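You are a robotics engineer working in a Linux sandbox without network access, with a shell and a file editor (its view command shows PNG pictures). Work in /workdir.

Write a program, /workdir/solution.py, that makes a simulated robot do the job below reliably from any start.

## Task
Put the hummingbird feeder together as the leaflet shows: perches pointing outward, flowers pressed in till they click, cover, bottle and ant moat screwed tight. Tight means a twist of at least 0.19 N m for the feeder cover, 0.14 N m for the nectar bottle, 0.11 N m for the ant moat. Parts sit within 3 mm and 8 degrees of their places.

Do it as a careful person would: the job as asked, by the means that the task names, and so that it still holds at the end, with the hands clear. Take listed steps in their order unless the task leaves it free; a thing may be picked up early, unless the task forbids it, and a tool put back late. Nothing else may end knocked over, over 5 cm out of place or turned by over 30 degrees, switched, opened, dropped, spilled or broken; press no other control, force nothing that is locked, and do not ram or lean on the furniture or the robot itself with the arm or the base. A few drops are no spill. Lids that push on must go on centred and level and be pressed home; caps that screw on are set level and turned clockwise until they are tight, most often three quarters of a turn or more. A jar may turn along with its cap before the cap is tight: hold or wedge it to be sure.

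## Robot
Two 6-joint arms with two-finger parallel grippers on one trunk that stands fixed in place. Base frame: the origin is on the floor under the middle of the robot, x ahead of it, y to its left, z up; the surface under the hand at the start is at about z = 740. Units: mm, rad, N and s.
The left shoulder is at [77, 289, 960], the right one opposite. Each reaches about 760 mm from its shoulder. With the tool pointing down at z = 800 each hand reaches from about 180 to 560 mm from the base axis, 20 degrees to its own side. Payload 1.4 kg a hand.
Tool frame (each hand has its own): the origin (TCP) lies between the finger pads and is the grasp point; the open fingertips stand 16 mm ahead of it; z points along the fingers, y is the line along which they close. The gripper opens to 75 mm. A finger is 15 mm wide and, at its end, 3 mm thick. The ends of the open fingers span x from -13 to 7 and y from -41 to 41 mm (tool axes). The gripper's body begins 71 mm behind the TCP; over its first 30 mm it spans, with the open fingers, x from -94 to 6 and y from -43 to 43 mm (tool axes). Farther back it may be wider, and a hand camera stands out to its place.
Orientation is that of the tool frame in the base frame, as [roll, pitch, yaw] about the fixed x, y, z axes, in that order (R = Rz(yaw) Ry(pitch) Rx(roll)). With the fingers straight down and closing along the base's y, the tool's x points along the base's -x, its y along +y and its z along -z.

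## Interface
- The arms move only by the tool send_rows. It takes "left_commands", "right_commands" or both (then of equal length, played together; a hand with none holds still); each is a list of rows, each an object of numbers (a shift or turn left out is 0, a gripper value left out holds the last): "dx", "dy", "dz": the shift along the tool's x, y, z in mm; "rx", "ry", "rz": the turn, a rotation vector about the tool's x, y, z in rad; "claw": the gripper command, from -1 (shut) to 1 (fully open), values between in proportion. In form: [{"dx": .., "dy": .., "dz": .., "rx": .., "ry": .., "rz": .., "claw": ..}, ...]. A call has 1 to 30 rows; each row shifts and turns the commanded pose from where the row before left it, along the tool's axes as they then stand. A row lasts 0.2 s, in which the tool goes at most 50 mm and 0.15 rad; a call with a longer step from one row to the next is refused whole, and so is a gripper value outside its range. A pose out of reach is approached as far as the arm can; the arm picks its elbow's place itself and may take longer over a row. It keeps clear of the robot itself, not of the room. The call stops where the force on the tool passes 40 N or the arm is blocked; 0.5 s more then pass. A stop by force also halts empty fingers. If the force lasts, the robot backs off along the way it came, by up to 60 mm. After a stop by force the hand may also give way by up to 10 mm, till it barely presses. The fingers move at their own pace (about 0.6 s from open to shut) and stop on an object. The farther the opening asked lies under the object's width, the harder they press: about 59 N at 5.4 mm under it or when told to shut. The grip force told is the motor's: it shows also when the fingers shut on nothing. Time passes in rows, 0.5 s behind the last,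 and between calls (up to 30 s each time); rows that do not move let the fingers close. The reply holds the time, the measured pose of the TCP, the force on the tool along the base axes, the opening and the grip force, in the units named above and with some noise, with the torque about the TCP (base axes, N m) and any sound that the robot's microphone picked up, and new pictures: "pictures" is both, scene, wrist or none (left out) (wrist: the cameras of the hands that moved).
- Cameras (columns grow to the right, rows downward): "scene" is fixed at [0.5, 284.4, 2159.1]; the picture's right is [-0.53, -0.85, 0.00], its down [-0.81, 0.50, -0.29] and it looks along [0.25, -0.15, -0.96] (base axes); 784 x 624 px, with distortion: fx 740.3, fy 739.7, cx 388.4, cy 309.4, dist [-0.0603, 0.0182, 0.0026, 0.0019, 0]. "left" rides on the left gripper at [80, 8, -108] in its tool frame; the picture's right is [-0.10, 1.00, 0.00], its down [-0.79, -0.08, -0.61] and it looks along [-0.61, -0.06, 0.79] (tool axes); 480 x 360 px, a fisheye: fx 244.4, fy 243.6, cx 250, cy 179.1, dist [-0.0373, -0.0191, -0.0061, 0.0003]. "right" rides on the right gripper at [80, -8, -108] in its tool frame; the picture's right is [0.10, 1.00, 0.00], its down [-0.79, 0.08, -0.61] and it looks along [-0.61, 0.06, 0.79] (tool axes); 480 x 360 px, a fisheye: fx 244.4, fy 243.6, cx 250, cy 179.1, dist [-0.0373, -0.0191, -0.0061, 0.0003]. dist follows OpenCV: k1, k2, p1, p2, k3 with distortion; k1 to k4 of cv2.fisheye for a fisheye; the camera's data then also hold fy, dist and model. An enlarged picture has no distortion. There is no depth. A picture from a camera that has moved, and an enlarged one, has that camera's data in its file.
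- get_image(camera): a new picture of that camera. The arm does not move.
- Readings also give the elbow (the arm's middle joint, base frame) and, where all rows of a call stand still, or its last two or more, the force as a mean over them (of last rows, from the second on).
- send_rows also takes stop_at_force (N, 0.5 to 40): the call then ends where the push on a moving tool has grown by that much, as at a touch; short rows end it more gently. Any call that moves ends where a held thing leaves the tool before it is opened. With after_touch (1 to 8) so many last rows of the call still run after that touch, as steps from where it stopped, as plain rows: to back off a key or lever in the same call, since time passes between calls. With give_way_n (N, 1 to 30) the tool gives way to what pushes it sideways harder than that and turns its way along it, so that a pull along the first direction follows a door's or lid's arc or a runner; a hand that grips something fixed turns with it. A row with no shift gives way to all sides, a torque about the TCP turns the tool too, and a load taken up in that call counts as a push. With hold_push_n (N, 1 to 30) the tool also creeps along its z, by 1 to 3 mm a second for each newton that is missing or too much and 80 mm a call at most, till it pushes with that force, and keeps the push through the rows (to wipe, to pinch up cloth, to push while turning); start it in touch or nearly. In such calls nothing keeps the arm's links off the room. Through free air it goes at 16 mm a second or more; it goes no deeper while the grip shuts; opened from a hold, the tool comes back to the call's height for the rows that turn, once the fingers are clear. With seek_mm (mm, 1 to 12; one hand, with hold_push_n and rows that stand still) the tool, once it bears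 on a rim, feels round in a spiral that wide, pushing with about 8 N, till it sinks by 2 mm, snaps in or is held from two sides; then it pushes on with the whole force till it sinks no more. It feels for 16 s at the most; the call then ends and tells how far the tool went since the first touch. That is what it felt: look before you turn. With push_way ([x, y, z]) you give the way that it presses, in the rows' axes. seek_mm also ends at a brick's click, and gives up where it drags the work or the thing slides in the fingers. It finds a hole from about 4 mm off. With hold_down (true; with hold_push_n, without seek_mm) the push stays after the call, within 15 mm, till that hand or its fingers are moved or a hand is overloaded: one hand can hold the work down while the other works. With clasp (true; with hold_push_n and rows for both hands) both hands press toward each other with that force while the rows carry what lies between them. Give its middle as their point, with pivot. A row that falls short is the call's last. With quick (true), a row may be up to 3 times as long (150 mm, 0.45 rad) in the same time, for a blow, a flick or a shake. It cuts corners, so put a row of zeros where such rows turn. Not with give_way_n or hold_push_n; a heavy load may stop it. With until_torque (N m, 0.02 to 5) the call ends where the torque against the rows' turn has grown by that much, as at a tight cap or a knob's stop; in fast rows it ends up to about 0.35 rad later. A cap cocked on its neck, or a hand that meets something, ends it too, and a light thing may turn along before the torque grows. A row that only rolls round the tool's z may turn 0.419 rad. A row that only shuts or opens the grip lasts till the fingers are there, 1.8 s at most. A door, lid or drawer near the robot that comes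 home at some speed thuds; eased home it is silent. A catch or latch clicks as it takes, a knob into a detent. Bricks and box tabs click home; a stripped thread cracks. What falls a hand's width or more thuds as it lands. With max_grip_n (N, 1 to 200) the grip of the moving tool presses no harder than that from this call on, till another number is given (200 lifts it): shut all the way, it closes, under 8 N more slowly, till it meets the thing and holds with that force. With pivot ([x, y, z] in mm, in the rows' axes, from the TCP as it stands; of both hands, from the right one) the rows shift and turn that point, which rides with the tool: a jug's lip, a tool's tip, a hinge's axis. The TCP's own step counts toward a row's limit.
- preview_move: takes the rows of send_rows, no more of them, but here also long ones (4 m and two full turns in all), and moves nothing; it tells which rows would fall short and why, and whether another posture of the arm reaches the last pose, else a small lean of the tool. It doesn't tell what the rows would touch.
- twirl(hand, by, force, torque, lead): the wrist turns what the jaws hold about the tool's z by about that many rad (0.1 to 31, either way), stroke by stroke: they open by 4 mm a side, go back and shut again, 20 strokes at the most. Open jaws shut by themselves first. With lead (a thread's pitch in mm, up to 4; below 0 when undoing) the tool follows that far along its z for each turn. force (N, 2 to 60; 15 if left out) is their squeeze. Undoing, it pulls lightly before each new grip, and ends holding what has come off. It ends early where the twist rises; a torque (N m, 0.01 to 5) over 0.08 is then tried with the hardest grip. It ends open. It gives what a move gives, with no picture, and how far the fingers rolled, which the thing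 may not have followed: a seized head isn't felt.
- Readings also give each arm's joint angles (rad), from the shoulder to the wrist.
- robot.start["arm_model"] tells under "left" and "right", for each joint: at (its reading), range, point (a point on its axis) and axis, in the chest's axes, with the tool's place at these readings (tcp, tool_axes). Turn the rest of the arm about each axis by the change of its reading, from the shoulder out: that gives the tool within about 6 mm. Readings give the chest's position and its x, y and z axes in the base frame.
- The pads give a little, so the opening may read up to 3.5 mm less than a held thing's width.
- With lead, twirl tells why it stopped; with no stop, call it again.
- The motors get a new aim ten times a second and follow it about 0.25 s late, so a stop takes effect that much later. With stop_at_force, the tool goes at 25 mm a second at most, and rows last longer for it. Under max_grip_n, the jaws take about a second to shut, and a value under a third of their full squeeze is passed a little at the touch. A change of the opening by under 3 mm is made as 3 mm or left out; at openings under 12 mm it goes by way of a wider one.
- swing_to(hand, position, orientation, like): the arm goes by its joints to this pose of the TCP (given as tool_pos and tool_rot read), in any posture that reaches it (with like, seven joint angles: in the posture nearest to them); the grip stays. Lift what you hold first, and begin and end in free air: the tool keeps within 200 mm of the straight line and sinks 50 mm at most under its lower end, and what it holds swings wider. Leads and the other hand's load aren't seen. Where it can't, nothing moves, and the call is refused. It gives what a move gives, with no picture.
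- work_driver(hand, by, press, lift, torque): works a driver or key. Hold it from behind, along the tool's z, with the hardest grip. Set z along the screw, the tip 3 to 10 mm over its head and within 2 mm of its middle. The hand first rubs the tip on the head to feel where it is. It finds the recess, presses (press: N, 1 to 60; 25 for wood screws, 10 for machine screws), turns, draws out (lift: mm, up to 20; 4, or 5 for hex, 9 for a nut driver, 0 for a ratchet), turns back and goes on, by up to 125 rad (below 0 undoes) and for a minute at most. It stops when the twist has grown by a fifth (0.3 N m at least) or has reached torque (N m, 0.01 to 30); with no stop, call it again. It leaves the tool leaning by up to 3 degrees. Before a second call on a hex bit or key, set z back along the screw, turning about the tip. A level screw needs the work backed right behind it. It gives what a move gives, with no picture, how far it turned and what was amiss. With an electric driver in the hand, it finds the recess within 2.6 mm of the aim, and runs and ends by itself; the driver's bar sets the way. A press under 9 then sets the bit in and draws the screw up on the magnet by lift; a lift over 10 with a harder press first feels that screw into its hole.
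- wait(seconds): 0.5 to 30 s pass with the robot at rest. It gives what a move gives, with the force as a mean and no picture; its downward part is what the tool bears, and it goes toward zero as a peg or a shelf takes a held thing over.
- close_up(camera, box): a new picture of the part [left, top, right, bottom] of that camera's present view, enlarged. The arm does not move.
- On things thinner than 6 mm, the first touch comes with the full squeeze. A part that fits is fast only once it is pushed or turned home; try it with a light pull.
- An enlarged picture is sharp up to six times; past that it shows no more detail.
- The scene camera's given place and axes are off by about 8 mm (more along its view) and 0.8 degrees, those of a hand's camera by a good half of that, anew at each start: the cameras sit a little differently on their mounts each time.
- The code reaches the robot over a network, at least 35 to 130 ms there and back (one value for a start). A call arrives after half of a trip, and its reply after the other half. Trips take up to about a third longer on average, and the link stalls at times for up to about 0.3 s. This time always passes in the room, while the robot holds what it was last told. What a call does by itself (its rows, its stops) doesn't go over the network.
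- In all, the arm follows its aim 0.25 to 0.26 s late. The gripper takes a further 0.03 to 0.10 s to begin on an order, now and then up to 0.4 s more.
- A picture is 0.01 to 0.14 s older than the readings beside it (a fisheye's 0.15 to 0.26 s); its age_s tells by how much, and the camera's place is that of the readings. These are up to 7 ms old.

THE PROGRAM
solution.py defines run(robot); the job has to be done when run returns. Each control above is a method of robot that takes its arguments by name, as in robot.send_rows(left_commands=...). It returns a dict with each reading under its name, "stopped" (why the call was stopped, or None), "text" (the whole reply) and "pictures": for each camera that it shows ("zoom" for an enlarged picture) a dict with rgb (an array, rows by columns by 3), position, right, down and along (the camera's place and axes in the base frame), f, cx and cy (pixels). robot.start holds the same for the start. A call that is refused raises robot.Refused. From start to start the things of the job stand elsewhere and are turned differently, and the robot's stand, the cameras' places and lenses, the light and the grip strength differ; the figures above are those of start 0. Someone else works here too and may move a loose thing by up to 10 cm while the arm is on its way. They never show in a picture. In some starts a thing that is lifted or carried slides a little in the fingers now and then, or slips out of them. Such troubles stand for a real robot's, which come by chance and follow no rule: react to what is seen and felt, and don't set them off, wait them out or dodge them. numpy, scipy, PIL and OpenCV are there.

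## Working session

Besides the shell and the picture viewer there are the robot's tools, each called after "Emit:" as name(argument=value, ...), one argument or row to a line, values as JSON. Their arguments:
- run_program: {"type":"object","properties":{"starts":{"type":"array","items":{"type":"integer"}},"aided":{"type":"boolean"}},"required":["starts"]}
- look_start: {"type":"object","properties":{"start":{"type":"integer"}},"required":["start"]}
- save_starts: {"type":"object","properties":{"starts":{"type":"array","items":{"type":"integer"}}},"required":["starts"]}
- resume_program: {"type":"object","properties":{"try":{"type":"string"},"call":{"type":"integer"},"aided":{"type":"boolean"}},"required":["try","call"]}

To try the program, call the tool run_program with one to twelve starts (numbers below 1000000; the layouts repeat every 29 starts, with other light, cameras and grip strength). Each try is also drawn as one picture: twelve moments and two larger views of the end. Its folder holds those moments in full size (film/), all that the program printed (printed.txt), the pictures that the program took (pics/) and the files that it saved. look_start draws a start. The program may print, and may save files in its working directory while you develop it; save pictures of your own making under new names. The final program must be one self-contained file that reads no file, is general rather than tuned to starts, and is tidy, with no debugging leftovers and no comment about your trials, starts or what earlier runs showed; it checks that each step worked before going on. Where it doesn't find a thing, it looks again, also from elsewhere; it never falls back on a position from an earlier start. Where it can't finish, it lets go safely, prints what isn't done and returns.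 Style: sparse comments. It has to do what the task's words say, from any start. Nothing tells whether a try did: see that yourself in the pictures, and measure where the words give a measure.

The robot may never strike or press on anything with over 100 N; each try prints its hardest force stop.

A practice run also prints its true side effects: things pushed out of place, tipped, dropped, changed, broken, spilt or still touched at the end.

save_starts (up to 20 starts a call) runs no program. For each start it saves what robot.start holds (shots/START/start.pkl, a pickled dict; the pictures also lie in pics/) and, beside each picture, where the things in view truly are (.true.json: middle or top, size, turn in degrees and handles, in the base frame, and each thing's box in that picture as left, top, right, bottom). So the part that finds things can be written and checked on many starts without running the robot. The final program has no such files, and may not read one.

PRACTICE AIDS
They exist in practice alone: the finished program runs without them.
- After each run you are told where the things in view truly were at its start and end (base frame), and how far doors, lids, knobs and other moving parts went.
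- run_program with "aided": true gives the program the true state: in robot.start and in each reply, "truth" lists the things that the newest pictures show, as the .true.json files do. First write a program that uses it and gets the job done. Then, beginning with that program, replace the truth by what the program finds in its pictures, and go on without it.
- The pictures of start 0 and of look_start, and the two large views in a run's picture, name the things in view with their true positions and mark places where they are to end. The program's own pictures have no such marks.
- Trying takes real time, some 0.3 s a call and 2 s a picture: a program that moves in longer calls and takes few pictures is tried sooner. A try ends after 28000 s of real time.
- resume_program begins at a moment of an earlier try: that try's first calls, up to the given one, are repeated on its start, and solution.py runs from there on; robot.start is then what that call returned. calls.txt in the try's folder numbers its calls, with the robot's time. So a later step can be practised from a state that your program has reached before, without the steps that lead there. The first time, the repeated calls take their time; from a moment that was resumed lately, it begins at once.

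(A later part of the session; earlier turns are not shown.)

```bash
cd /workdir/dev; cat src/c_vision* src/d_estimate*
```

```text
# ------------------------------------------------------------------ vision

def white_balance(rgb):
    pixels = rgb.reshape(-1, 3)[::7].astype(np.float32)
    top = pixels.max(1)
    grey = pixels[(top > 60) & (top < 250) & (pixels.min(1) > 0.72 * top)]
    return 1 / np.median(grey / grey.mean(1, keepdims=True), 0) if len(grey) > 200 else np.ones(3, np.float32)


def given_pose(data):
    return frame(np.array([data['right'], data['down'], data['along']]).T, data['position'])


class Lens:
    def __init__(self, data):
        self.focal = np.array([data['f'], data.get('fy', data['f'])], float)
        self.middle = np.array([data['cx'], data['cy']], float)
        self.size = np.array(data['rgb'].shape[1::-1])
        self.bend, self.fisheye = data.get('dist'), data.get('model') == 'fisheye'

    def pixels(self, points):
        flat = points[..., :2] / np.maximum(points[..., 2:], 1e-3)
        if self.fisheye:
            angle = np.arctan(norm(flat))[..., None]
            flat = unit(flat) * angle * np.polyval([*self.bend[::-1], 1], angle ** 2)
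        elif self.bend is not None:
            square = (flat ** 2).sum(-1, keepdims=True)
            flat = flat * (1 + self.bend[0] * square + self.bend[1] * square ** 2)
        return flat * self.focal + self.middle

    def ray(self, pixel):
        flat = wanted = (np.asarray(pixel) - self.middle) / self.focal
        for _ in range(30):
            seen = (self.pixels(np.r_[flat, 1]) - self.middle) / self.focal
            flat = flat + (wanted - seen) * (1 + self.fisheye * min(flat @ flat, 1.5))
        return unit(np.r_[flat, 1])

    def shows(self, pixels, border=3):
        return ((pixels >= border) & (pixels < self.size - border)).all(-1)


class Picture(Lens):
    def __init__(self, data, camera, balance):
        super().__init__(data)
        self.camera, self.maps = camera, {}
        self.rgb = cv2.GaussianBlur(data['rgb'].astype(np.float32) * balance, (0, 0), 0.8)

    def colour(self, name):
        """How strong a colour is in each pixel, and which pixels have it (0.5: maybe)."""
        if name not in self.maps:
            r, g, b = cv2.split(self.rgb)
            value = np.maximum(np.maximum(r, g), b) + 12
            if name == 'red':
                strength = r - np.maximum(g, b)
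                has = (strength > 0.2 * value) & (g - b < 0.3 * strength)
            elif name == 'green':
                strength = np.maximum(g - np.maximum(r, b), np.minimum(g - 2 * b, 4 * g - 3 * r) * (value < 70))
                has = strength > 0.13 * value
            elif name == 'yellow':
                strength = np.maximum(g - b - 0.2 * value, 0)
                has = np.searchsorted((0.06, 0.18), strength / value) / 2 * (r > 0.9 * g) * (g > 0.52 * r)
            elif name == 'wood':
                strength = r - b
                has = (strength > 0.16 * value) & (g > 0.7 * r) & (g < 0.99 * r) & (value > 70)
                has &= self.colour('yellow')[1] == 0
            elif name == 'ring':
                patch = np.ones((9, 9), np.uint8)
                ground = cv2.morphologyEx(self.rgb, cv2.MORPH_CLOSE, patch)
                pale = (ground.min(2) > 70) & (ground[..., 0] < 1.14 * ground[..., 1:].min(2))
                strength = cv2.morphologyEx((r - g) / value, cv2.MORPH_TOPHAT, patch)
                strength *= cv2.erode(pale.astype(np.uint8), patch[2:, 2:])
                has = strength > 0.05
            elif name == 'maroon':
                strength = -self.rgb.mean(2)
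                has = (value < 80) & (r > np.maximum(g, b))
            elif name == 'black':
                strength = -self.rgb.mean(2)
                has = (value < 95) & (value - 12 - self.rgb.min(2) < 25)
            else:
                strength, has = self.rgb.min(2) if name == 'pale' else value, value > 80
            self.maps[name] = strength, has.astype(np.float32)
        return self.maps[name]

    def paint(self, pieces, pose, canvas=None, scale=1.0, corner=(0, 0)):
        canvas = np.zeros(self.size[::-1], np.uint8) if canvas is None else canvas
        for piece in pieces:
            points = moved(pose, piece.corners)
            if points[:, 2].min() > 5:
                pixels = (self.pixels(points) * scale - corner) * 8
                cv2.fillConvexPoly(canvas, cv2.convexHull(pixels.astype(np.int32)), 1, shift=3)
        return canvas

    def edges(self, kind, pixels, normals, reach):
        """Offsets along the normals to the nearest edges of a kind, and which were found."""
        step = max(0.5, reach / 20)
        count, pad = int(reach / step) + 1, int(round(max(2.5, 2 * step) / step))
        offsets = np.arange(-count - pad, count + pad + 1) * step
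        lines = (pixels[:, None] + offsets[:, None] * normals[:, None]).astype(np.float32)
        strength, has = (cv2.remap(image, lines, None, cv2.INTER_LINEAR, borderMode=cv2.BORDER_REPLICATE)
                         for image in self.colour(kind))
        near = max(1, int(1 / step))

        def at(values, offset):
            return values[:, pad + offset:pad + offset + 2 * count + 1]

        inner, outer = at(strength, -pad), at(strength, pad)
        fall = at(strength, -near) - at(strength, near)
        if kind == 'ring':
            response = at(strength, 0) / 0.1 * at(has, 0)
        elif kind == 'hole':
            response = -fall / (0.25 * outer) * (inner < 0.82 * outer)
        elif kind == 'pale':
            response = abs(fall) / 12
        elif kind == 'black':
            response = fall / 25 * (outer < 1.35 * inner) * at(has, -pad)
        elif kind == 'maroon':
            response = fall / 40 * (outer < 2 * inner - 30) * at(has, -pad)
        else:
            response = fall / (0.2 * abs(inner) + 4) * (outer < 0.55 * inner) * (at(has, -pad) > 0.4)
        offsets = offsets[pad:-pad]
        peak = np.clip((response * np.exp(-(offsets / reach) ** 2)).argmax(1), 1, 2 * count - 1)
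        rows = np.arange(len(peak))
        before, top, after = ((response if kind in ('ring', 'pale') else abs(fall))[rows, peak + i] for i in (-1, 0, 1))
        between = np.clip((before - after) / np.minimum(2 * (before - 2 * top + after), -1e-6), -1, 1)
        offsets, found = offsets[peak] + between * step, response[rows, peak] > 0.45
        if kind == 'red' and not found.all():
            offsets[~found], found[~found] = self.edges('maroon', pixels[~found], normals[~found], reach)
        return offsets, found


def rim(corners, pose, picture, spacing):
    """Points along the outline of a convex body, and its outward normals in the picture."""
    pixels = picture.pixels(moved(pose, corners))
    first = cv2.convexHull(pixels.astype(np.float32), returnPoints=False)[:, 0]
    last = np.roll(first, -1)
    sides = pixels[last] - pixels[first]
    ends = np.cumsum(norm(sides))
    count = int(np.clip(ends[-1] / spacing, 10, 400))
    along = (np.arange(count) + 0.5) * ends[-1] / count
    side = np.minimum(np.searchsorted(ends, along), len(ends) - 1)
    short = ((ends[side] - along) / (norm(sides)[side] + 1e-9))[:, None]
    return corners[first[side]] * short + corners[last[side]] * (1 - short), unit(sides[side, ::-1] * (1, -1))


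def outline(shape, pose, picture, others):
    """The shape's visible edges, by kind, as points on it and normals in the picture."""
    eye = inverse(pose)[:3, 3]
    spacing = max(3.0, shape.radius * picture.focal[0] / pose[2, 3] / 28)
    found = [(piece.colour, piece, *rim(piece.corners, pose, picture, spacing)) for piece in shape.pieces]
    found += [('hole', None, *rim(hole, pose, picture, spacing * 0.35)) for hole in shape.holes if eye[2] > hole[0, 2]]
    for radius, height in shape.rings:
        circle = lathe([(radius + 0.3, height)], 90)
        along = np.diff(picture.pixels(moved(pose, np.vstack([circle, circle[:1]]))), axis=0)
        facing = (unit(circle[:, :2]) * unit(eye - circle)[:, :2]).sum(1) > 0.15
        found.append(('ring', None, circle[facing], unit(along[facing, ::-1] * (1, -1))))
    kinds = np.concatenate([[kind] * len(points) for kind, _, points, _ in found])
    owners = np.concatenate([[id(piece)] * len(points) for _, piece, points, _ in found])
    points, normals = (np.vstack([row[i] for row in found]) for i in (2, 3))
    seen, border = moved(pose, points), owners != id(None)
    beside = np.c_[normals * seen[:, 2:] / picture.focal[0], np.zeros(len(seen))]
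    keep = picture.shows(picture.pixels(seen), 4) & (seen[:, 2] > 20)
    for piece in shape.pieces:
        rows = np.flatnonzero(keep & (owners != id(piece)))
        for offset in (1, 4):
            run = piece.entry(eye, (seen[rows] + offset * border[rows, None] * beside[rows]) @ pose[:3, :3])
            same = border[rows] & (kinds[rows] == piece.colour)
            keep[rows[run < np.where(same, np.inf, 0.97)]] = False
    for other, place in others:
        for piece in other.pieces:
            centre = moved(place, piece.centre)
            rows = np.flatnonzero(keep & (norm(np.cross(unit(seen), centre)) < piece.radius + 5))
            for offset in (-4, 4) if len(rows) else ():
                run = piece.entry(inverse(place)[:3, 3], (seen[rows] + offset * beside[rows]) @ place[:3, :3])
                keep[rows[run < np.where(kinds[rows] == piece.colour, np.inf, 0.98)]] = False
    return kinds[keep], points[keep], normals[keep]


class Match:
    """A shape's pose in a camera's frame, drawn on to the edges of a picture."""

    def __init__(self, shape, picture, pose, spread, others=(), reach=20.0):
        self.pose, self.score, self.hits, self.merit = pose, 0.0, 0.0, -np.inf
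        start, prior = pose, np.zeros((7, 7))
        prior[:6, :6], prior[6, 6] = np.linalg.inv(spread), 6.0
        swell = 0.0
        for reach in [*(reach * 0.65 ** np.arange(int(np.log(max(reach / 3, 1)) / 0.43) + 1)), 3.0, 3.0]:
            if moved(self.pose, shape.centre)[2] < 30:
                return
            kinds, points, normals = outline(shape, self.pose, picture, others)
            if len(points) < 12:
                return
            goals = picture.pixels(moved(self.pose, points))
            found = np.zeros(len(points), bool)
            for kind in set(kinds):
                rows = kinds == kind
                offsets, found[rows] = picture.edges(kind, goals[rows], normals[rows], reach)
                goals[rows] += offsets[:, None] * normals[rows]
            trust = found * np.where(kinds == 'pale', 0.3, 1.0) / (reach / 3) ** 2
            swells = np.select([kinds == 'hole', kinds == 'ring'], [-1.0, 0.0], 1.0)
            for _ in range(3):
                seen = moved(self.pose, points)
                misses = ((picture.pixels(seen) - goals) * normals).sum(1) + swell * swells
                slope = np.c_[normals, -(normals * seen[:, :2]).sum(1) / seen[:, 2]] * picture.focal[0] / seen[:, 2:]
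                slope = slope @ self.pose[:3, :3]
                slope = np.c_[slope, np.radians(np.cross(points, slope)), swells]
                weights = trust / (1 + (misses / (reach / 4)) ** 2)
                info, pull = slope.T @ (slope * weights[:, None]), slope.T @ (weights * misses)
                step = -np.linalg.solve(info + prior, pull + prior @ np.r_[untwist(inverse(start) @ self.pose), swell])
                self.pose, swell = self.pose @ twist(step[:6]), swell + step[6]
        # The quadratic cost that the picture alone sets about the pose, with the swell taken out.
        pull = pull + info @ step + prior[6] * swell
        link = info[:6, 6] / (info[6, 6] + prior[6, 6])
        self.info, self.pull = info[:6, :6] - np.outer(link, info[6, :6]), pull[:6] - link * pull[6]
        hits = found * np.clip(1.6 - abs(misses) / 1.3, 0, 1)
        weights = np.where(kinds == 'pale', 0.4, 1.0)
        self.score, self.hits, self.merit = np.average(hits, weights=weights), hits @ weights, (hits - 0.55) @ weights


def search(shape, picture, poses, spread, others, tries=8):
    """Matches for the poses whose silhouettes, shifted freely, cover the picture best."""
    middle = moved(poses[0], shape.centre)
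    size = shape.radius * picture.focal[0] / middle[2]
    scale = min(1.0, (60 if shape.rings else 26) / size)
    half = int(size * scale * 1.35) + 2
    worths, ranked = {}, []
    for colour in {piece.colour for piece in shape.pieces} - {'pale'}:
        hidden, covered = np.zeros((2, *picture.size[::-1]), np.uint8)
        for other, place in others:
            picture.paint(other.pieces, place, hidden if other.colour in (colour, 'black') else covered)
        worth = np.maximum(2 * picture.colour(colour)[1] - 1, 0.7 * covered - 1)
        if shape.rings:
            worth = cv2.GaussianBlur(np.minimum(picture.colour('ring')[0], 0.2) - 0.01, (0, 0), 1 / scale)
        worth = cv2.resize(worth * (1 - hidden), None, fx=scale, fy=scale, interpolation=cv2.INTER_AREA)
        worths[colour] = np.pad(worth.astype(np.float32), half)
    for pose in poses:
        centre, covers = moved(pose, shape.centre), 0
        corner = picture.pixels(centre) * scale - half
        for colour, worth in worths.items():
            stamp = np.zeros((2 * half + 1,) * 2, np.float32)
            picture.paint([piece for piece in shape.pieces if piece.colour == colour], pose, stamp, scale, corner)
            for radius, height in shape.rings:
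                circle = lathe([(radius, height)], 120)
                circle = circle[(circle[:, :2] * (inverse(pose)[:3, 3] - circle)[:, :2]).sum(1) > 0]
                pixels = np.clip(picture.pixels(moved(pose, circle)) * scale - corner, 0, 2 * half).round().astype(int)
                stamp[pixels[:, 1], pixels[:, 0]] = 1
            covers = covers + cv2.matchTemplate(worth, stamp, cv2.TM_CCORR)
        _, cover, _, where = cv2.minMaxLoc(covers)
        ray = np.r_[((np.array(where) + 0.5) / scale - 0.5 - picture.middle) / picture.focal, 1]
        ranked.append((-cover, len(ranked), shift(*(unit(ray) * norm(centre) - centre)) @ pose))
    chosen = []
    for _, _, pose in sorted(ranked):
        if len(chosen) < tries and all(gap(pose, other)[1] > 11 for other in chosen):
            chosen.append(pose)
    return [Match(shape, picture, pose, spread, others, max(8.0, size / 7)) for pose in chosen]
# -------------------------------------------------------------- estimation

def variance(*spreads):
    return np.diag(np.square(spreads, dtype=float))


class Estimate:
    """One Kalman filter over the errors of both arms and the poses of all things."""

    def __init__(self):
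        self.nodes, self.cov = [], np.zeros((0, 0))

    def enrol(self, node, spread):
        self.nodes.append(node)
        self.cov = np.pad(self.cov, (0, len(spread)))
        node.slot = slice(len(self.cov) - len(spread), len(self.cov))
        self.loosen(node, spread)

    def loosen(self, node, spread, keep=1.0):
        self.cov[node.slot] *= keep
        self.cov[:, node.slot] *= keep
        self.cov[node.slot, node.slot] += spread

    def expect(self, base, node):
        """Pose of a node in a base's frame, how it depends on the state, and its covariance."""
        pose = node.pose()
        slope = adjoint(inverse(pose)) @ (node.slope() - base.slope())
        return inverse(base.pose()) @ pose, slope, slope @ self.cov @ slope.T

    def update(self, slope, info, evidence):
        reach = self.cov @ slope.T
        gain = reach @ np.linalg.inv(np.eye(6) + info @ slope @ reach)
        self.cov -= gain @ info @ reach.T
        self.cov = (self.cov + self.cov.T) / 2
        step = gain @ evidence
        for node in self.nodes:
            node.correct(step[node.slot])

    def ground(self, thing, height, spread):
        """Tells that a thing's lowest point lies at about this height."""
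        foot = thing.corners()[thing.corners()[:, 2].argmin()]
        info = np.diag([0, 0, spread ** -2, 0, 0, 0])
        self.update(adjoint(shift(*-foot)) @ thing.slope(), info, info[2] * (height - foot[2]))

    def weigh(self, camera, thing, match):
        """What a match says beyond the expected pose, and how surprising that is."""
        expected, slope, spread = self.expect(camera, thing)
        sight = (0.003 if thing.shape.radius > 50 else 0.01) * (1 if camera.arm else 4) * inverse(match.pose)[:3, 3]
        floor = variance(0.1, 0.1, 0.1, 0.15, 0.15, 0.15)
        floor[:3, :3] += np.outer(sight, sight)
        soften = np.linalg.inv(np.eye(6) + match.info @ floor)
        info = soften @ match.info
        evidence = soften @ (match.info @ untwist(inverse(expected) @ match.pose) - match.pull)
        surprise = evidence @ np.linalg.solve(info + info @ spread @ info + 1e-4 * np.eye(6), evidence)
        return (slope, info, evidence), surprise


class Node:
    """A frame that hangs on a parent, or on the room."""

    def __init__(self, estimate, parent, local, spread):
        self.estimate, self.parent, self.local = estimate, parent, local
        estimate.enrol(self, spread)

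    def pose(self):
        return self.parent.pose() @ self.local if self.parent else self.local

    def slope(self):
        slope = self.parent.slope() if self.parent else np.zeros((6, len(self.estimate.cov)))
        slope[:, self.slot] += adjoint(self.pose()) @ self.freedom()
        return slope

    def freedom(self):
        return np.eye(6)

    def correct(self, step):
        self.local = self.local @ twist(step)

    def hang(self, parent, pose, spread):
        self.parent, self.local = parent, inverse(parent.pose()) @ pose if parent else pose
        self.estimate.loosen(self, spread, keep=0.0)


class Joints(Node):
    """The arm's chain: each joint has an offset and sags under gravity, but the first trails by its play instead."""

    def __init__(self, estimate, parent):
        super().__init__(estimate, parent, np.eye(4), variance(1, 1, 1, 2.5, 2.5, 2.5, 0.05, 0.03, 0.15, 0.2, 0.25, 0.1))
        self.errors = np.array([0, 0, 0, 0, 0, 0, 0.15, 0.04, 0.08, 0.45, 0.14, 0.0])
        self.read, self.trail = np.zeros(6), 0.0

    def loads(self, read):
        return np.r_[self.trail, weight_torques(read)[1:]]

    def error(self, read):
        return self.errors[:6] + self.errors[6:] * self.loads(read)

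    def swing(self, angles):
        for step in np.diff(angles):
            self.trail = np.clip(self.trail - step / 0.35, -1, 1)

    def note(self, read):
        self.read, self.torques = read, self.loads(read)
        self.correct(0)

    def correct(self, step):
        self.errors += step
        self.frames = links(self.read + self.errors[:6] + self.errors[6:] * self.torques)
        self.local = self.frames[-1]

    def freedom(self):
        back = inverse(self.local)
        axes = np.array([adjoint(back @ link)[:, 3 + axis] for link, (axis, _) in zip(self.frames, JOINTS)]).T
        return np.c_[axes, axes * self.torques]


class Camera(Node):
    def __init__(self, estimate, name, data, parent, local, spread):
        super().__init__(estimate, parent, local, spread)
        self.name, self.lens, self.balance, self.arm = name, Lens(data), white_balance(data['rgb']), None


class Thing(Node):
    def __init__(self, estimate, shape):
        super().__init__(estimate, None, np.eye(4), np.eye(6))
        self.shape, self.known, self.fitted, self.failures = shape, False, False, 0

    def middle(self):
        return moved(self.pose(), self.shape.centre)

    def corners(self):
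        return moved(self.pose(), self.shape.corners)
```

```bash
cd /workdir/dev; cat src/e_arm* src/f_room*
```

```text
# -------------------------------------------------------------------- arms

WOBBLE = variance(0.6, 0.6, 0.6, 0.12, 0.12, 0.12)
RUN_UP = np.array([0.95, 0.8, 0.9, 1.5, 1.0, 2.0])
ROW_KEYS = ('dx', 'dy', 'dz', 'rx', 'ry', 'rz')


class Arm:
    """One arm. Goals are true poses; the readings and commands are off from them."""

    def __init__(self, robot, side, estimate):
        self.robot, self.side, self.estimate = robot, side, estimate
        self.shoulder = shift(60, 300 * SIDE[side], 960)
        self.base = Node(estimate, None, self.shoulder, variance(5, 4, 5, 0.4, 0.7, 0.3))
        self.joints = Joints(estimate, self.base)
        self.flange = Node(estimate, self.joints, np.eye(4), variance(1.5, 1, 1.5, 0.3, 0.3, 0.3))
        self.hand = Node(estimate, self.flange, np.eye(4), WOBBLE)
        data = robot.start['pictures'][side]
        self.camera = Camera(estimate, side, data, self.hand, MOUNT[side], np.zeros((6, 6)))
        self.camera.arm = self
        self.reading = self.load = self.hold = None
        self.sounds = ''
        self.take(robot.start)

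    def take(self, reply):
        self.reply, self.opening = reply, reply[self.side + '_gripper_width']
        self.sounds += ''.join(line for line in reply['text'].splitlines() if line.startswith('heard'))
        rotation = Rotation.from_euler('xyz', reply[self.side + '_tool_rot']).as_matrix()
        reading = frame(rotation, reply[self.side + '_tool_pos'])
        if self.reading is not None:
            distance, angle = gap(self.reading, reading)
            keep = np.exp(-distance / 400 - angle / 60 - 0.15)
            self.hand.local = twist(untwist(self.hand.local) * keep)
            self.estimate.loosen(self.hand, WOBBLE * (1 - keep ** 2), keep)
        self.reading = reading
        self.joints.note(joint_angles(inverse(self.shoulder) @ reading)[0])

    def pose(self):
        return self.hand.pose()

    def solve(self, poses):
        """True joint angles for true tool poses, and the degrees to spare at the tightest limit."""
        angles, stretch = joint_angles(inverse(self.base.local) @ poses @ inverse(self.flange.local @ self.hand.local))
        read = angles - self.joints.errors[:6]
        return angles, np.minimum(np.minimum(read - LOWEST, HIGHEST - read).min(-1), stretch * 0.8)

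    def true_pose(self, angles):
        return self.base.local @ links(angles)[-1] @ self.flange.local @ self.hand.local

    def to_reading(self, pose):
        angles = self.solve(pose)[0]
        return self.shoulder @ links(angles - self.joints.error(angles - self.joints.error(angles)))[-1]

    def send(self, steps, opening=None, **options):
        rows = [dict(zip(ROW_KEYS, map(float, [*step[:3], *np.radians(step[3:])]))) for step in steps]
        if opening is not None:
            rows[max(0, len(rows) - 4)]['claw'] = float(np.clip(opening / 37.5 - 1, -1, 1))
        for first in range(0, len(rows), 30):
            self.take(self.robot.send_rows(**{self.side + '_commands': rows[first:first + 30]}, **options))
            if self.reply['stopped']:
                return self.reply['stopped']
            if 'short by' in self.reply['text'] and not options:
                return 'out of reach'

    def follow(self, path, opening=None, rest=3, **options):
        self.joints.swing(self.solve(np.array([self.pose(), *path]))[0][:, 0])
        readings = [self.reading] + [self.to_reading(pose) for pose in path]
        steps = [untwist(inverse(a) @ b) for a, b in zip(readings, readings[1:])]
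        return self.send(steps + [np.zeros(6)] * rest, opening, **options)

    def straight(self, goal, pace=15.0):
        start = self.pose()
        step = untwist(inverse(start) @ goal)
        count = int(max(norm(step[:3]) / pace, norm(step[3:]) / 5)) + 1
        return [start @ twist(step * (i + 1) / count) for i in range(count)]

    def line(self, goal, pace=15.0, **options):
        return self.follow(self.straight(goal, pace), **options)

    def go(self, path, opening=None, **options):
        stopped = self.follow(path, opening, **options)
        if stopped:
            raise Setback(f'the {self.side} arm was stopped: {stopped}')

    def approach(self, goal, start, within=0.8, tries=4, aim=None):
        """Comes to a pose from start and tells by how much it missed; aim looks and renews the goal.

        Friction leaves the same error after the same run-up, so another run makes up for it.
        """
        first, end = goal, self.solve(goal)[0]
        lead = self.solve(start)[0] - end
        signs = np.array(list(itertools.product((-1, 1), repeat=6)))
        leads = np.where(abs(lead) < RUN_UP, np.where(abs(lead) < RUN_UP / 4, signs, np.sign(lead)) * RUN_UP, lead)
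        lead = leads[norm(self.true_pose(end + leads)[:, :3, 3] - start[:3, 3]).argmin()]
        limits, miss = np.array([LOWEST + 0.7, HIGHEST - 0.7]) + self.joints.error(end), np.zeros(6)
        for count in range(tries):
            end = self.solve(goal @ twist(miss * (0.5 if norm(miss[:3]) < 2 else 0.1)))[0]
            run = list(self.true_pose(np.clip(end + np.outer([1, 1, 0.7, 0.4, 0.15, 0], lead), *limits)))
            self.go(self.straight(run[0]) + run[1:], rest=2)
            if self.lift() > 14:
                raise Setback(f'the {self.side} hand met something')
            goal = aim() if aim else goal
            miss = untwist(inverse(goal) @ self.pose())
            off = norm(goal[:3, :3] @ miss[:3] * (1, 1, 0.5))
            if off < within * (1 + 0.15 * count) and norm(miss[3:]) < 1.5 or not alike(first, goal):
                break
        return max(off, norm(miss[3:]) / 2)

    def lift(self):
        """The upward force on the tool."""
        return self.reply[self.side + '_wrist_force'][2]

    def down(self):
        """The way to command, in the tool's axes, that truly leads down."""
        way = (inverse(self.reading) @ self.to_reading(shift(z=-10) @ self.pose()))[:3, 3]
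        return [float(v) for v in unit(way)]

    def push(self, force, rows=6, **options):
        return self.send([np.zeros(6)] * rows, hold_push_n=force, push_way=self.down(), **options)

    def grip(self, opening, force=200):
        self.send([np.zeros(6)], opening, max_grip_n=force)

    def holds(self):
        return abs(self.opening - self.hold.width) < 4.5

    def body(self, angles=None):
        """Centres of 45 mm balls that fill the arm from the elbow to the wrist."""
        frames = self.joints.frames if angles is None else links(angles)
        spine = np.array([frames[1][:3, 3], frames[2][:3, 3], moved(frames[2], (-60, 0, 60)),
                          frames[3][:3, 3], frames[4][:3, 3]])
        return moved(self.base.local, np.linspace(spine[:-1], spine[1:], 6)[1:].reshape(-1, 3))
# ---------------------------------------------------------------- the room

def turns(tilts, step, spins=(0,), top=360):
    return [turn(Z, yaw) @ turn(Y, lean) @ turn(Z, spin) for lean in tilts
            for yaw in (np.arange(0, top, step) if lean % 180 else [0]) for spin in spins]


FLAT = (BASIN, COVER, BOARD, BLOCK)
PERCH_REST = 27.0
LIKELY = {BASIN: turns([0], 0, range(0, 72, 6)), COVER: turns([0], 0, range(0, 72, 12)),
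          BOARD: turns([0], 0, range(0, 180, 6)), BLOCK: turns([0], 0, range(0, 180, 9)),
          PERCH: [turn(Z, yaw) @ turn(Y, pitch) @ turn(X, roll) for yaw in range(0, 360, 10)
                  for pitch, roll in ((PERCH_REST, 0), (0, 0), (-16, 73), (-16, -73), (5, 180))],
          FLOWER: turns((0, 22, 45, 68, 90, 124, 150, 180), 20, (0, 24, 48)),
          BOTTLE: turns((0, 90), 5), MOAT: turns((0, 80, 100), 12, range(0, 180, 45))}
USUAL_TILT = {BASIN: 0, COVER: 0, BOARD: 0, BLOCK: 0, PERCH: PERCH_REST, FLOWER: 0, BOTTLE: 90, MOAT: 90}
ANY_WAY, ALL_ROUND = turns(range(0, 181, 20), 20, range(0, 360, 24)), turns([0], 0, range(0, 360, 6))
AREAS = {BASIN: (3000, 24000), COVER: (3000, 20000), BOARD: (7000, 48000), BLOCK: (2000, 14000),
         PERCH: (110, 1500), FLOWER: (110, 1200), MOAT: (450, 3600), BOTTLE: (150, 9000)}
SLIDES = [(x, 0, z, 0, pitch, 0) for x, z in ((0, 0), (4, 0), (-4, 0), (0, 4), (0, -4)) for pitch in (-12, 0, 12)]
FLIPS = {shape: shift(z=waist) @ turn(X, 180) @ shift(z=-waist) for shape, waist in ((BOTTLE, 95.4), (FLOWER, 1.3))}
CHEST = Convex(box((0, 171), (-425, 425), (700, 880)))


class Room:
    """What is known of the things on the table, and how to look at them and move among them."""

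    def __init__(self, robot):
        self.robot, self.estimate = robot, Estimate()
        self.arms = [Arm(robot, side, self.estimate) for side in SIDE]
        data = robot.start['pictures']['scene']
        self.scene = Camera(self.estimate, 'scene', data, None, given_pose(data), variance(6, 6, 12, 0.7, 0.7, 0.7))
        shapes = [BASIN, COVER, BOARD, BLOCK, BOTTLE, MOAT] + [PERCH] * 5 + [FLOWER] * 5
        self.things = [Thing(self.estimate, shape) for shape in shapes]
        self.footprints, self.hints = [], []
        self.basin, self.cover, self.board, self.block, self.bottle, self.moat = self.things[:6]

    def known(self, *without):
        return [thing for thing in self.things if thing.known and self.root(thing).known and thing not in without]

    def holder(self, thing):
        return next((arm for arm in self.arms if arm.load is thing), None)

    def other(self, arm):
        return self.arms[arm is self.arms[0]]

    # Pictures

    def snap(self, camera, box=None):
        if box is None:
            data = self.robot.get_image(camera=camera.name)['pictures'][camera.name]
        else:
            data = self.robot.close_up(camera=camera.name, box=box)['pictures']['zoom']
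        return Picture(data, camera, camera.balance)

    def zoom(self, camera, points, margin):
        """An enlarged picture that shows these points with a margin around them."""
        lens, seen = camera.lens, moved(inverse(camera.pose()), points)
        pixels, rim_width = lens.pixels(seen), (30 * lens.fisheye, 0)
        low, high = np.clip([pixels.min(0), pixels.max(0)], 0, lens.size)
        scale = lens.focal[0] / norm(seen).mean()
        side = np.clip((high - low).max() + 2 * margin * scale, max(lens.size[0] / 7, 87 * scale), 300)
        corner = np.clip((low + high - side) / 2, rim_width, lens.size - rim_width - side)
        return self.snap(camera, [int(v) for v in (*corner, *(corner + side))])

    def around(self, camera, *without):
        view = inverse(camera.pose())
        return ([(thing.shape, view @ thing.pose()) for thing in self.known(*without)]
                + [(gripper(arm.opening), view @ arm.pose()) for arm in self.arms])

    def find_fingers(self, arm):
        """Finds where the camera truly sits on its hand, from the open fingers in its picture."""
        shape = Shape('fingers', 'black', fingers(arm.opening, ((0, 3), (2, 4)), 0))
        roots = Shape('roots', 'black', fingers(arm.opening + 1, ((3, 5), (4, 7))))
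        picture = self.zoom(arm.camera, moved(arm.pose(), shape.corners[shape.corners[:, 2] > -15]), 22)
        poses = [inverse(MOUNT[arm.side]) @ shift(x, y, z) for x in (-5, 5) for y in (-5, 5) for z in (-5, 5)]
        spread = variance(6, 6, 6, 0.2, 0.2, 0.2)
        best = max((Match(shape, picture, pose, spread, [(roots, pose)], 30) for pose in poses),
                   key=lambda match: match.merit)
        best = Match(shape, picture, frame(poses[0][:3, :3], best.pose[:3, 3]), spread, [(roots, best.pose)], 8)
        print('fingers', arm.side, round(best.score, 2), best.merit, untwist(inverse(best.pose) @ inverse(MOUNT[arm.side])))  # DEV
        if best.score > 0.7:
            arm.camera.local = inverse(best.pose)
        return best.score > 0.7

    def doubt(self, thing, slack):
        """Covariance for a thing that may have been pushed by about slack."""
        if thing.shape in FLAT and thing.parent is None:
            return variance(slack, slack, 0, 0, 0, slack)
        return variance(slack, slack, slack, 2 * slack, 2 * slack, 2 * slack)

    def root(self, thing):
        return self.root(thing.parent) if isinstance(thing.parent, Thing) else thing

    def parts(self, thing):
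        return [part for part in self.things if part is not thing and self.root(part) is thing]

    def accept(self, camera, thing, match):
        for slack in (0, 2, 10):
            self.estimate.loosen(self.root(thing), self.doubt(self.root(thing), slack))
            news, surprise = self.estimate.weigh(camera, thing, match)
            if surprise < 35:
                break
        self.last = surprise, slack, match.score, match.merit  # DEV
        self.estimate.update(*news)

    def track(self, picture, thing, thorough=True):
        """Refines a thing's pose from a picture: True if it shows about where expected, None if it may, else False."""
        pose, _, spread = self.estimate.expect(picture.camera, thing)
        spread = 4 * spread + variance(1, 1, 1, 1, 1, 1)
        scale = picture.focal[0] / norm(pose[:3, 3])
        reach = np.clip(scale * np.sqrt(np.trace(spread[:3, :3])), 6, 26)
        others = self.around(picture.camera, thing)
        self.last = 'hidden' and 0  # DEV
        if pose[2, 3] < 30 or len(outline(thing.shape, pose, picture, others)[0]) < 22:
            return None
        match = Match(thing.shape, picture, pose, spread, others, reach)
        wide, in_hand = variance(3, 3, 3, 6, 6, 6), thorough and thing.parent is picture.camera.parent is not None
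        if in_hand and match.score < 0.78:
            hand = pose @ inverse(thing.local)
            slid = max((Match(thing.shape, picture, hand @ twist(slide) @ thing.local, wide, others, 26) for slide in SLIDES),
                       key=lambda match: match.merit)
            match = slid if slid.score > match.score + 0.1 and slid.merit > match.merit + 6 else match
        if thorough and thing.shape in FLIPS and self.root(thing) is thing:
            flipped = Match(thing.shape, picture, match.pose @ FLIPS[thing.shape], wide, others, 10)
            if flipped.merit > match.merit + 10 and flipped.score > 0.7:
                print('   flipped', thing.shape.name, match.merit, flipped.merit)  # DEV
                thing.hang(thing.parent, picture.camera.pose() @ flipped.pose, wide)
                match = flipped
        self.last = match.score, match.merit  # DEV
        needed = 0.45 if in_hand else 0.55 if thing.parent else 0.65 if thing.shape.rings else 0.73
        if match.score < needed or match.hits < 22:
            return None if match.score > 0.42 else False
        self.accept(picture.camera, thing, match)
        return True

    def floors(self, thing, eye, place):
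        """Heights of the surfaces that a thing may lie on, if it is seen towards a place."""
        floors = [TABLE]
        for other in self.known() if thing.shape not in FLAT else ():
            pose, core = other.pose(), other.shape.core
            if other.shape in FLAT and core.entry(moved(inverse(pose), eye), (place - eye)[None] @ pose[:3, :3])[0] < np.inf:
< truncated lines 275-303 >
...  if shape in FLIPS:
            best = max(best, Match(whole, picture, best.pose @ FLIPS[shape], spread, others, 10), key=worth)
        if (thing.known or parts) and best.score > 0.5:
            twins = shape.nearest(best.pose, last) @ shape.symmetries[:None if parts else 1]
            matches = [Match(whole, picture, pose, spread, others, 3) for pose in twins]
            best = max(matches, key=lambda match: match.merit + 8 * (match is matches[0]))
        foot = moved(eye @ best.pose, shape.corners)[:, 2].min() - TABLE
        doubt = 12 + 0.04 * norm(best.pose[:3, 3])
        self.last = best.score, best.merit, foot  # DEV
        needed = 0.6 if parts else 0.65 if shape.rings or unmoved(best) else 0.75 - lenience
        if best.score > needed and best.merit > 20 - 80 * lenience and -doubt < foot < doubt + 35 * (shape not in FLAT):
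            return best

    def adopt(self, camera, thing, match):
        """Takes a match as the thing's pose, afresh unless it agrees with what was known."""
        pose = camera.pose() @ match.pose
        afresh = not thing.known or self.estimate.weigh(camera, thing, match)[1] > 60
        if afresh:
            if thing.shape in FLAT:
                self.lay(thing, pose, 50, 30)
            else:
                thing.hang(None, pose, variance(50, 50, 50, 30, 30, 30))
            thing.known = True
        self.accept(camera, thing, match)
        if afresh and thing.shape not in FLAT:
            self.rest(thing, camera)

    def lay(self, thing, pose, slack, swing):
        thing.hang(None, shift(z=TABLE - pose[2, 3]) @ levelled(pose), variance(slack, slack, 0.2, 0.05, 0.05, swing))

    def turned(self, picture, thing):
        """Finds how a part has turned on its seat."""
        pose, others = inverse(picture.camera.pose()) @ thing.pose(), self.around(picture.camera, thing)
        best = max((Match(thing.shape, picture, pose @ turn(Z, angle), variance(1, 1, 2, 1, 1, 6), others, 14)
                    for angle in range(-36, 36, 8)), key=lambda match: match.merit)
        thing.local = thing.local @ turn(Z, untwist(inverse(pose) @ best.pose)[5])
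        self.track(picture, thing)

    def rest(self, thing, camera):
        """A loose thing lies on the table, unless it is seen against something that could bear it."""
        eye, place = camera.pose()[:3, 3], thing.middle()
        height = place[2] - thing.corners()[:, 2].min()
        places = eye + np.outer((TABLE + height + np.array([0, 25]) - eye[2]) / (place - eye)[2], place - eye)
        for other in self.known():
            corners = moved(inverse(other.pose()), places) * (1, 1, 0) + (0, 0, 5)
            if other.shape in FLAT and other.shape.pieces[0].distance(corners, 20) < 10:
                return self.estimate.ground(thing, TABLE + 10, 8)
        self.estimate.ground(thing, TABLE, 0.7)

    def spots(self, picture, thing):
        """Places where a wide picture has the thing's colour and nothing known accounts for it."""
        shape, eye = thing.shape, picture.camera.pose()
        taken = np.zeros(picture.size[::-1], np.uint8)
        for other, pose in self.around(picture.camera, thing):
            if other.colour == shape.colour:
                picture.paint(other.pieces, pose, taken)
        mask = picture.colour('ring' if shape.rings else shape.colour)[1].astype(np.uint8)
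        mask &= 1 - cv2.dilate(taken, np.ones((9, 9)))
        if shape.rings:
            _, labels, stats, _ = cv2.connectedComponentsWithStats(mask)
            mask &= stats[labels, 2:4].max(-1) >= 12
            span = 45 * picture.focal[0] / (eye[2, 3] - TABLE)
            mask = cv2.morphologyEx(mask, cv2.MORPH_CLOSE, np.ones((int(span) | 1,) * 2))
        _, _, stats, centres = cv2.connectedComponentsWithStats(mask)
        places = []
        for area, centre in zip(stats[1:, cv2.CC_STAT_AREA], centres[1:]):
            ray = eye[:3, :3] @ picture.ray(centre) if area > 12 else np.zeros(3)
            if ray[2] < -0.4:
                run = (TABLE + min(shape.centre[2], 28) + 4 - eye[2, 3]) / ray[2]
                if AREAS[shape][0] < area * (run / picture.focal[0]) ** 2 < AREAS[shape][1]:
                    places.append(eye[:3, 3] + run * ray)
        return places

    def reach_of(self, place):
        return min(norm(place[:2] - arm.shoulder[:2, 3]) for arm in self.arms)

    def discover(self, wide, things, lenience=0.0, limit=3):
        """Looks closely where a wide picture may show things."""
        failed = []
        for thing in things:
            places = [place for place in self.spots(wide, thing) if self.reach_of(place) < 790 and place[0] > 170
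                      and not any(shape is thing.shape and norm(place - spot) < 8 for shape, spot in failed)]
            for place in sorted(places, key=self.reach_of)[:limit]:
                picture = self.zoom(wide.camera, place[None], thing.shape.radius * 1.25 + 12)
                match = self.recognise(picture, thing, place, lenience)
                if not match and wide.camera.arm and thing.shape in (PERCH, FLOWER, MOAT):
                    match = self.recognise(picture, thing, place, lenience, ANY_WAY)
                print('   discover', wide.camera.name, thing.shape.name, place.round(), np.round(self.last, 2), bool(match))  # DEV
                if match:
                    self.adopt(wide.camera, thing, match)
                    break
                failed.append((thing.shape, place))
        self.hints += failed

    def scan(self, things):
        """Searches the view of the scene camera; the pale bottle shows only in enlarged tiles."""
        self.discover(self.snap(self.scene), [thing for thing in things if thing is not self.bottle])
        tiles = np.array([(x, y, TABLE + 40) for x in (370, 620) for y in (-500, -250, 0, 250, 500)], float)
        for place in sorted(tiles, key=lambda place: norm(place - (520, -250, TABLE))):
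            if self.bottle in things and not self.bottle.known:
                self.discover(self.zoom(self.scene, place[None], 175), [self.bottle])

    def look(self, arm, thing, points=None, margin=6):
        """Takes a close picture of a thing, or of points near it, and refines its pose."""
        spread = self.estimate.expect(arm.camera, thing)[2]
        margin += min(50, 2 * np.sqrt(np.trace(spread[:3, :3])))
        picture = self.zoom(arm.camera, thing.corners() if points is None else points, margin)
        if arm.load not in (None, thing):
            self.estimate.loosen(arm.load, variance(0.15, 0.15, 0.15, *[9 / arm.load.shape.radius] * 3))
            self.track(picture, arm.load, thorough=False)
        seen = self.track(picture, thing)
        if thing is self.basin and self.cover.fitted:
            seen = max(seen, self.track(picture, self.cover), key=[None, False, True].index)
        if not seen and thing.parent is None:
            match = self.recognise(picture, thing, thing.middle())
            if match:
                self.adopt(arm.camera, thing, match)
                seen = True
        print('   look', self.robot.n, arm.side, thing.shape.name, seen, np.round(self.last, 2), thing.middle().round(1), tilt(thing.pose()).round(1))  # DEV
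        return seen

    # Room to move

    def ground(self):
        """Axes and bounds of the rectangle around all places where things were found: that much is table."""
        yaw = np.degrees(np.arctan2(*self.board.pose()[1::-1, 0])) if self.board.known else 0
        axes = turn(Z, 45 - (yaw + 45) % 90)[:2, :2]
        points = np.vstack(self.footprints)[:, :2] @ axes.T
        return axes, points.min(0), points.max(0)

    def obstacles(self, arm, *without, parked=False):
        """Points on all that the arm may meet, the large solids, balls that fill the other arm, and the leaflet's least x."""
        other, things = self.other(arm), self.known(arm.load, *without)
        pose = self.home(other) if parked else other.pose()
        points = [moved(thing.pose(), thing.shape.surface) for thing in things] + [moved(pose, gripper(other.opening).surface)]
        solids = [(thing.shape.core, inverse(thing.pose())) for thing in things if thing.shape.radius > 50]
        back = max([620] + [corners[:, 0].max() for corners in self.footprints])
        return np.vstack(points), solids, other.body(other.solve(pose)[0]), back

    def clearance(self, arm, pose, opening, obstacles, load=None, limit=25.0):
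        """The least distance from the hand at a pose, and from a load (shape, pose in the hand), to anything."""
        points, solids, balls, back = obstacles
        hand = gripper(opening)
        corners, body = moved(pose, hand.corners), arm.body(arm.solve(pose)[0])
        least = min(CHEST.distance(moved(pose, hand.surface), limit), corners[:, 2].min() - TABLE, body[:, 2].min() - 45 - TABLE,
                    (back + 35 + 0.2 * (corners[:, 2] - TABLE) - corners[:, 0]).min(),
                    norm(balls[:, None] - body).min() - 100, norm(balls[:, None] - corners).min() - 60,
                    *(solid.distance(moved(local, corners), limit) for solid, local in solids))
        high = points[points[:, 2] > body[-12:, 2].min() - 45 - limit]
        least = min(least, norm(high[:, None] - body[-12:]).min(initial=np.inf) - 45)
        for shape, place in [(hand, pose)] + ([(load[0], pose @ load[1])] if load else []):
            near = moved(inverse(place), points[np.square(points - moved(place, shape.centre)) @ np.ones(3) < (shape.radius + limit) ** 2])
            least = min([least] + [piece.distance(near, limit) for piece in shape.pieces])
        return least

    def raised(self, arm, pose, height):
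        """A pose higher up, leaning or drawn in as far as the arm's reach demands."""
        inward = unit(arm.shoulder[:2, 3] - pose[:2, 3])
        for pull, lean in ((0, 0), (0, 8), (0, -8), (0.3, 0), (0, 16), (0, -16), (0.3, 16), (0.7, 0), (0.7, 25), (1.2, 0), (1.2, 35)):
            tipped = twist(np.array([0, 0, 0, -inward[1], inward[0], 0]) * lean) @ pose
            via = frame(tipped[:3, :3], pose[:3, 3] + (*(pull * height * inward), height))
            if arm.solve(via)[1] > 2:
                return via
        return self.raised(arm, pose, height - 20) if height > 20 else pose

    def route(self, arm, goal, opening):
        """Tool poses from here to a goal: the lowest of some arches that stays clear, or else a detour."""
        obstacles, start = self.obstacles(arm), arm.pose()
        load = (arm.load.shape, arm.load.local) if arm.load else None
        width = max(opening, arm.opening)

        def room(pose):
            foot = moved(pose @ load[1], load[0].corners)[:, 2].min() - TABLE if load else np.inf
            return min(foot, self.clearance(arm, pose, width, obstacles, load))

        def detours():
            low, chance = min(start[2, 3], goal[2, 3]), np.random.default_rng(0)
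            arches = []
            for height in (0, 25, 55, 90, 130, 180, 240, 300):
                arches.append([self.raised(arm, pose, max(0, low + height - pose[2, 3])) for pose in (start, goal)])
                yield arches[-1]
            for first, last in arches[::2]:
                yield first, self.home(arm), last
            for first, last in arches * 25:
                middle = arm.true_pose(arm.solve(np.array([first, last]))[0].mean(0) + chance.normal(0, 22, 6))
                if best[0] < -3 and arm.solve(middle)[1] > 4:
                    yield first, middle, last

        ends, best = (room(start), room(goal)), (-np.inf, None)
        for vias in detours():
            path = self.sweep(arm, [start, *vias, goal], 22.0 if load else 32.0)
            spare = np.inf
            for pose in path:
                needed = min(16, *(0.6 * min(end, 15) - 1 + 0.2 * gap(pose, place)[0]
                                   for end, place in zip(ends, (start, goal))))
                spare = min(spare, room(pose) - needed)
                if spare < min(0, best[0]):
                    break
            if spare >= 0:
                return path
            best = max(best, (spare, path), key=lambda pair: pair[0])
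        if best[0] < -8:
            raise Setback('no clear way was found')
        return best[1]

    def sweep(self, arm, poses, pace):
        """Steps through poses by the joints, slowing down at each."""
        path = []
        for a, b in zip(poses, poses[1:]):
            first, last = arm.solve(a)[0], arm.solve(b)[0]
            fine = arm.true_pose(np.linspace(first, last, 11))
            steps = np.array([gap(c, d) for c, d in zip(fine, fine[1:])]).max(0) * 10
            count = int(np.ceil(max(steps[0] / pace, steps[1] / 6.5) - 0.01))
            if count:
                strides = np.minimum(np.minimum(np.arange(count + 2), np.arange(count + 2)[::-1]), 2) + 1
                path += list(arm.true_pose(first + np.outer(np.cumsum(strides) / strides.sum(), last - first)))
        return path or poses[-1:]

    def travel(self, arm, goal, opening=None):
        arm.go(self.route(arm, goal, arm.opening if opening is None else opening), opening)
        if gap(arm.pose(), goal)[0] > 8:
            arm.go(arm.straight(goal))

    def home(self, arm):
        return pointing_down((270, 470 * SIDE[arm.side], 985), 35 * SIDE[arm.side], 10)

    def viewpoints(self, arm, place, distances, leans, floor):
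        """Tool poses that show a place in the free part of the camera's picture."""
        heading = np.degrees(np.arctan2(*(place[:2] - arm.shoulder[:2, 3])[::-1]))
        sight = turn(X, 18)[:3, 2]
        poses = []
        for distance, yaw, lean, roll in itertools.product(distances, (-60, -30, 0, 30, 60), leans, (-40, 0, 40)):
            pose = pointing_down((0, 0, 0), heading + yaw, lean, roll)
            poses.append(shift(*(place - moved(pose @ arm.camera.local, distance * sight))) @ pose)
        poses = np.array(poses)
        return poses[(arm.solve(poses)[1] > 8) & (poses[:, 2, 3] > floor) & (poses[:, 0, 3] > 190)]

    def hidden(self, arm, poses, points, *without):
        """The share of the points that is hidden from an arm's camera at each of some tool poses."""
        other, eyes = self.other(arm), (poses @ arm.camera.local)[:, :3, 3]
        screens = [(thing.shape, thing.pose()) for thing in self.known(*without)] + [(gripper(other.opening), other.pose())]
        blocked = np.zeros((len(points), len(eyes)), bool)
        for row, point in zip(blocked, points):
            row |= (norm(np.cross(other.body()[:, None] - point, unit(eyes - point))) < 50).any(0)
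            for piece in gripper(arm.opening).pieces:
                row |= piece.entry(arm.camera.local[:3, 3], np.einsum('ni,nij->nj', point - eyes, poses[:, :3, :3])) < 1
            for shape, pose in screens:
                for piece in shape.pieces:
                    row |= piece.entry(moved(inverse(pose), point), (eyes - point) @ pose[:3, :3]) < 1
        return blocked.mean(0)
```

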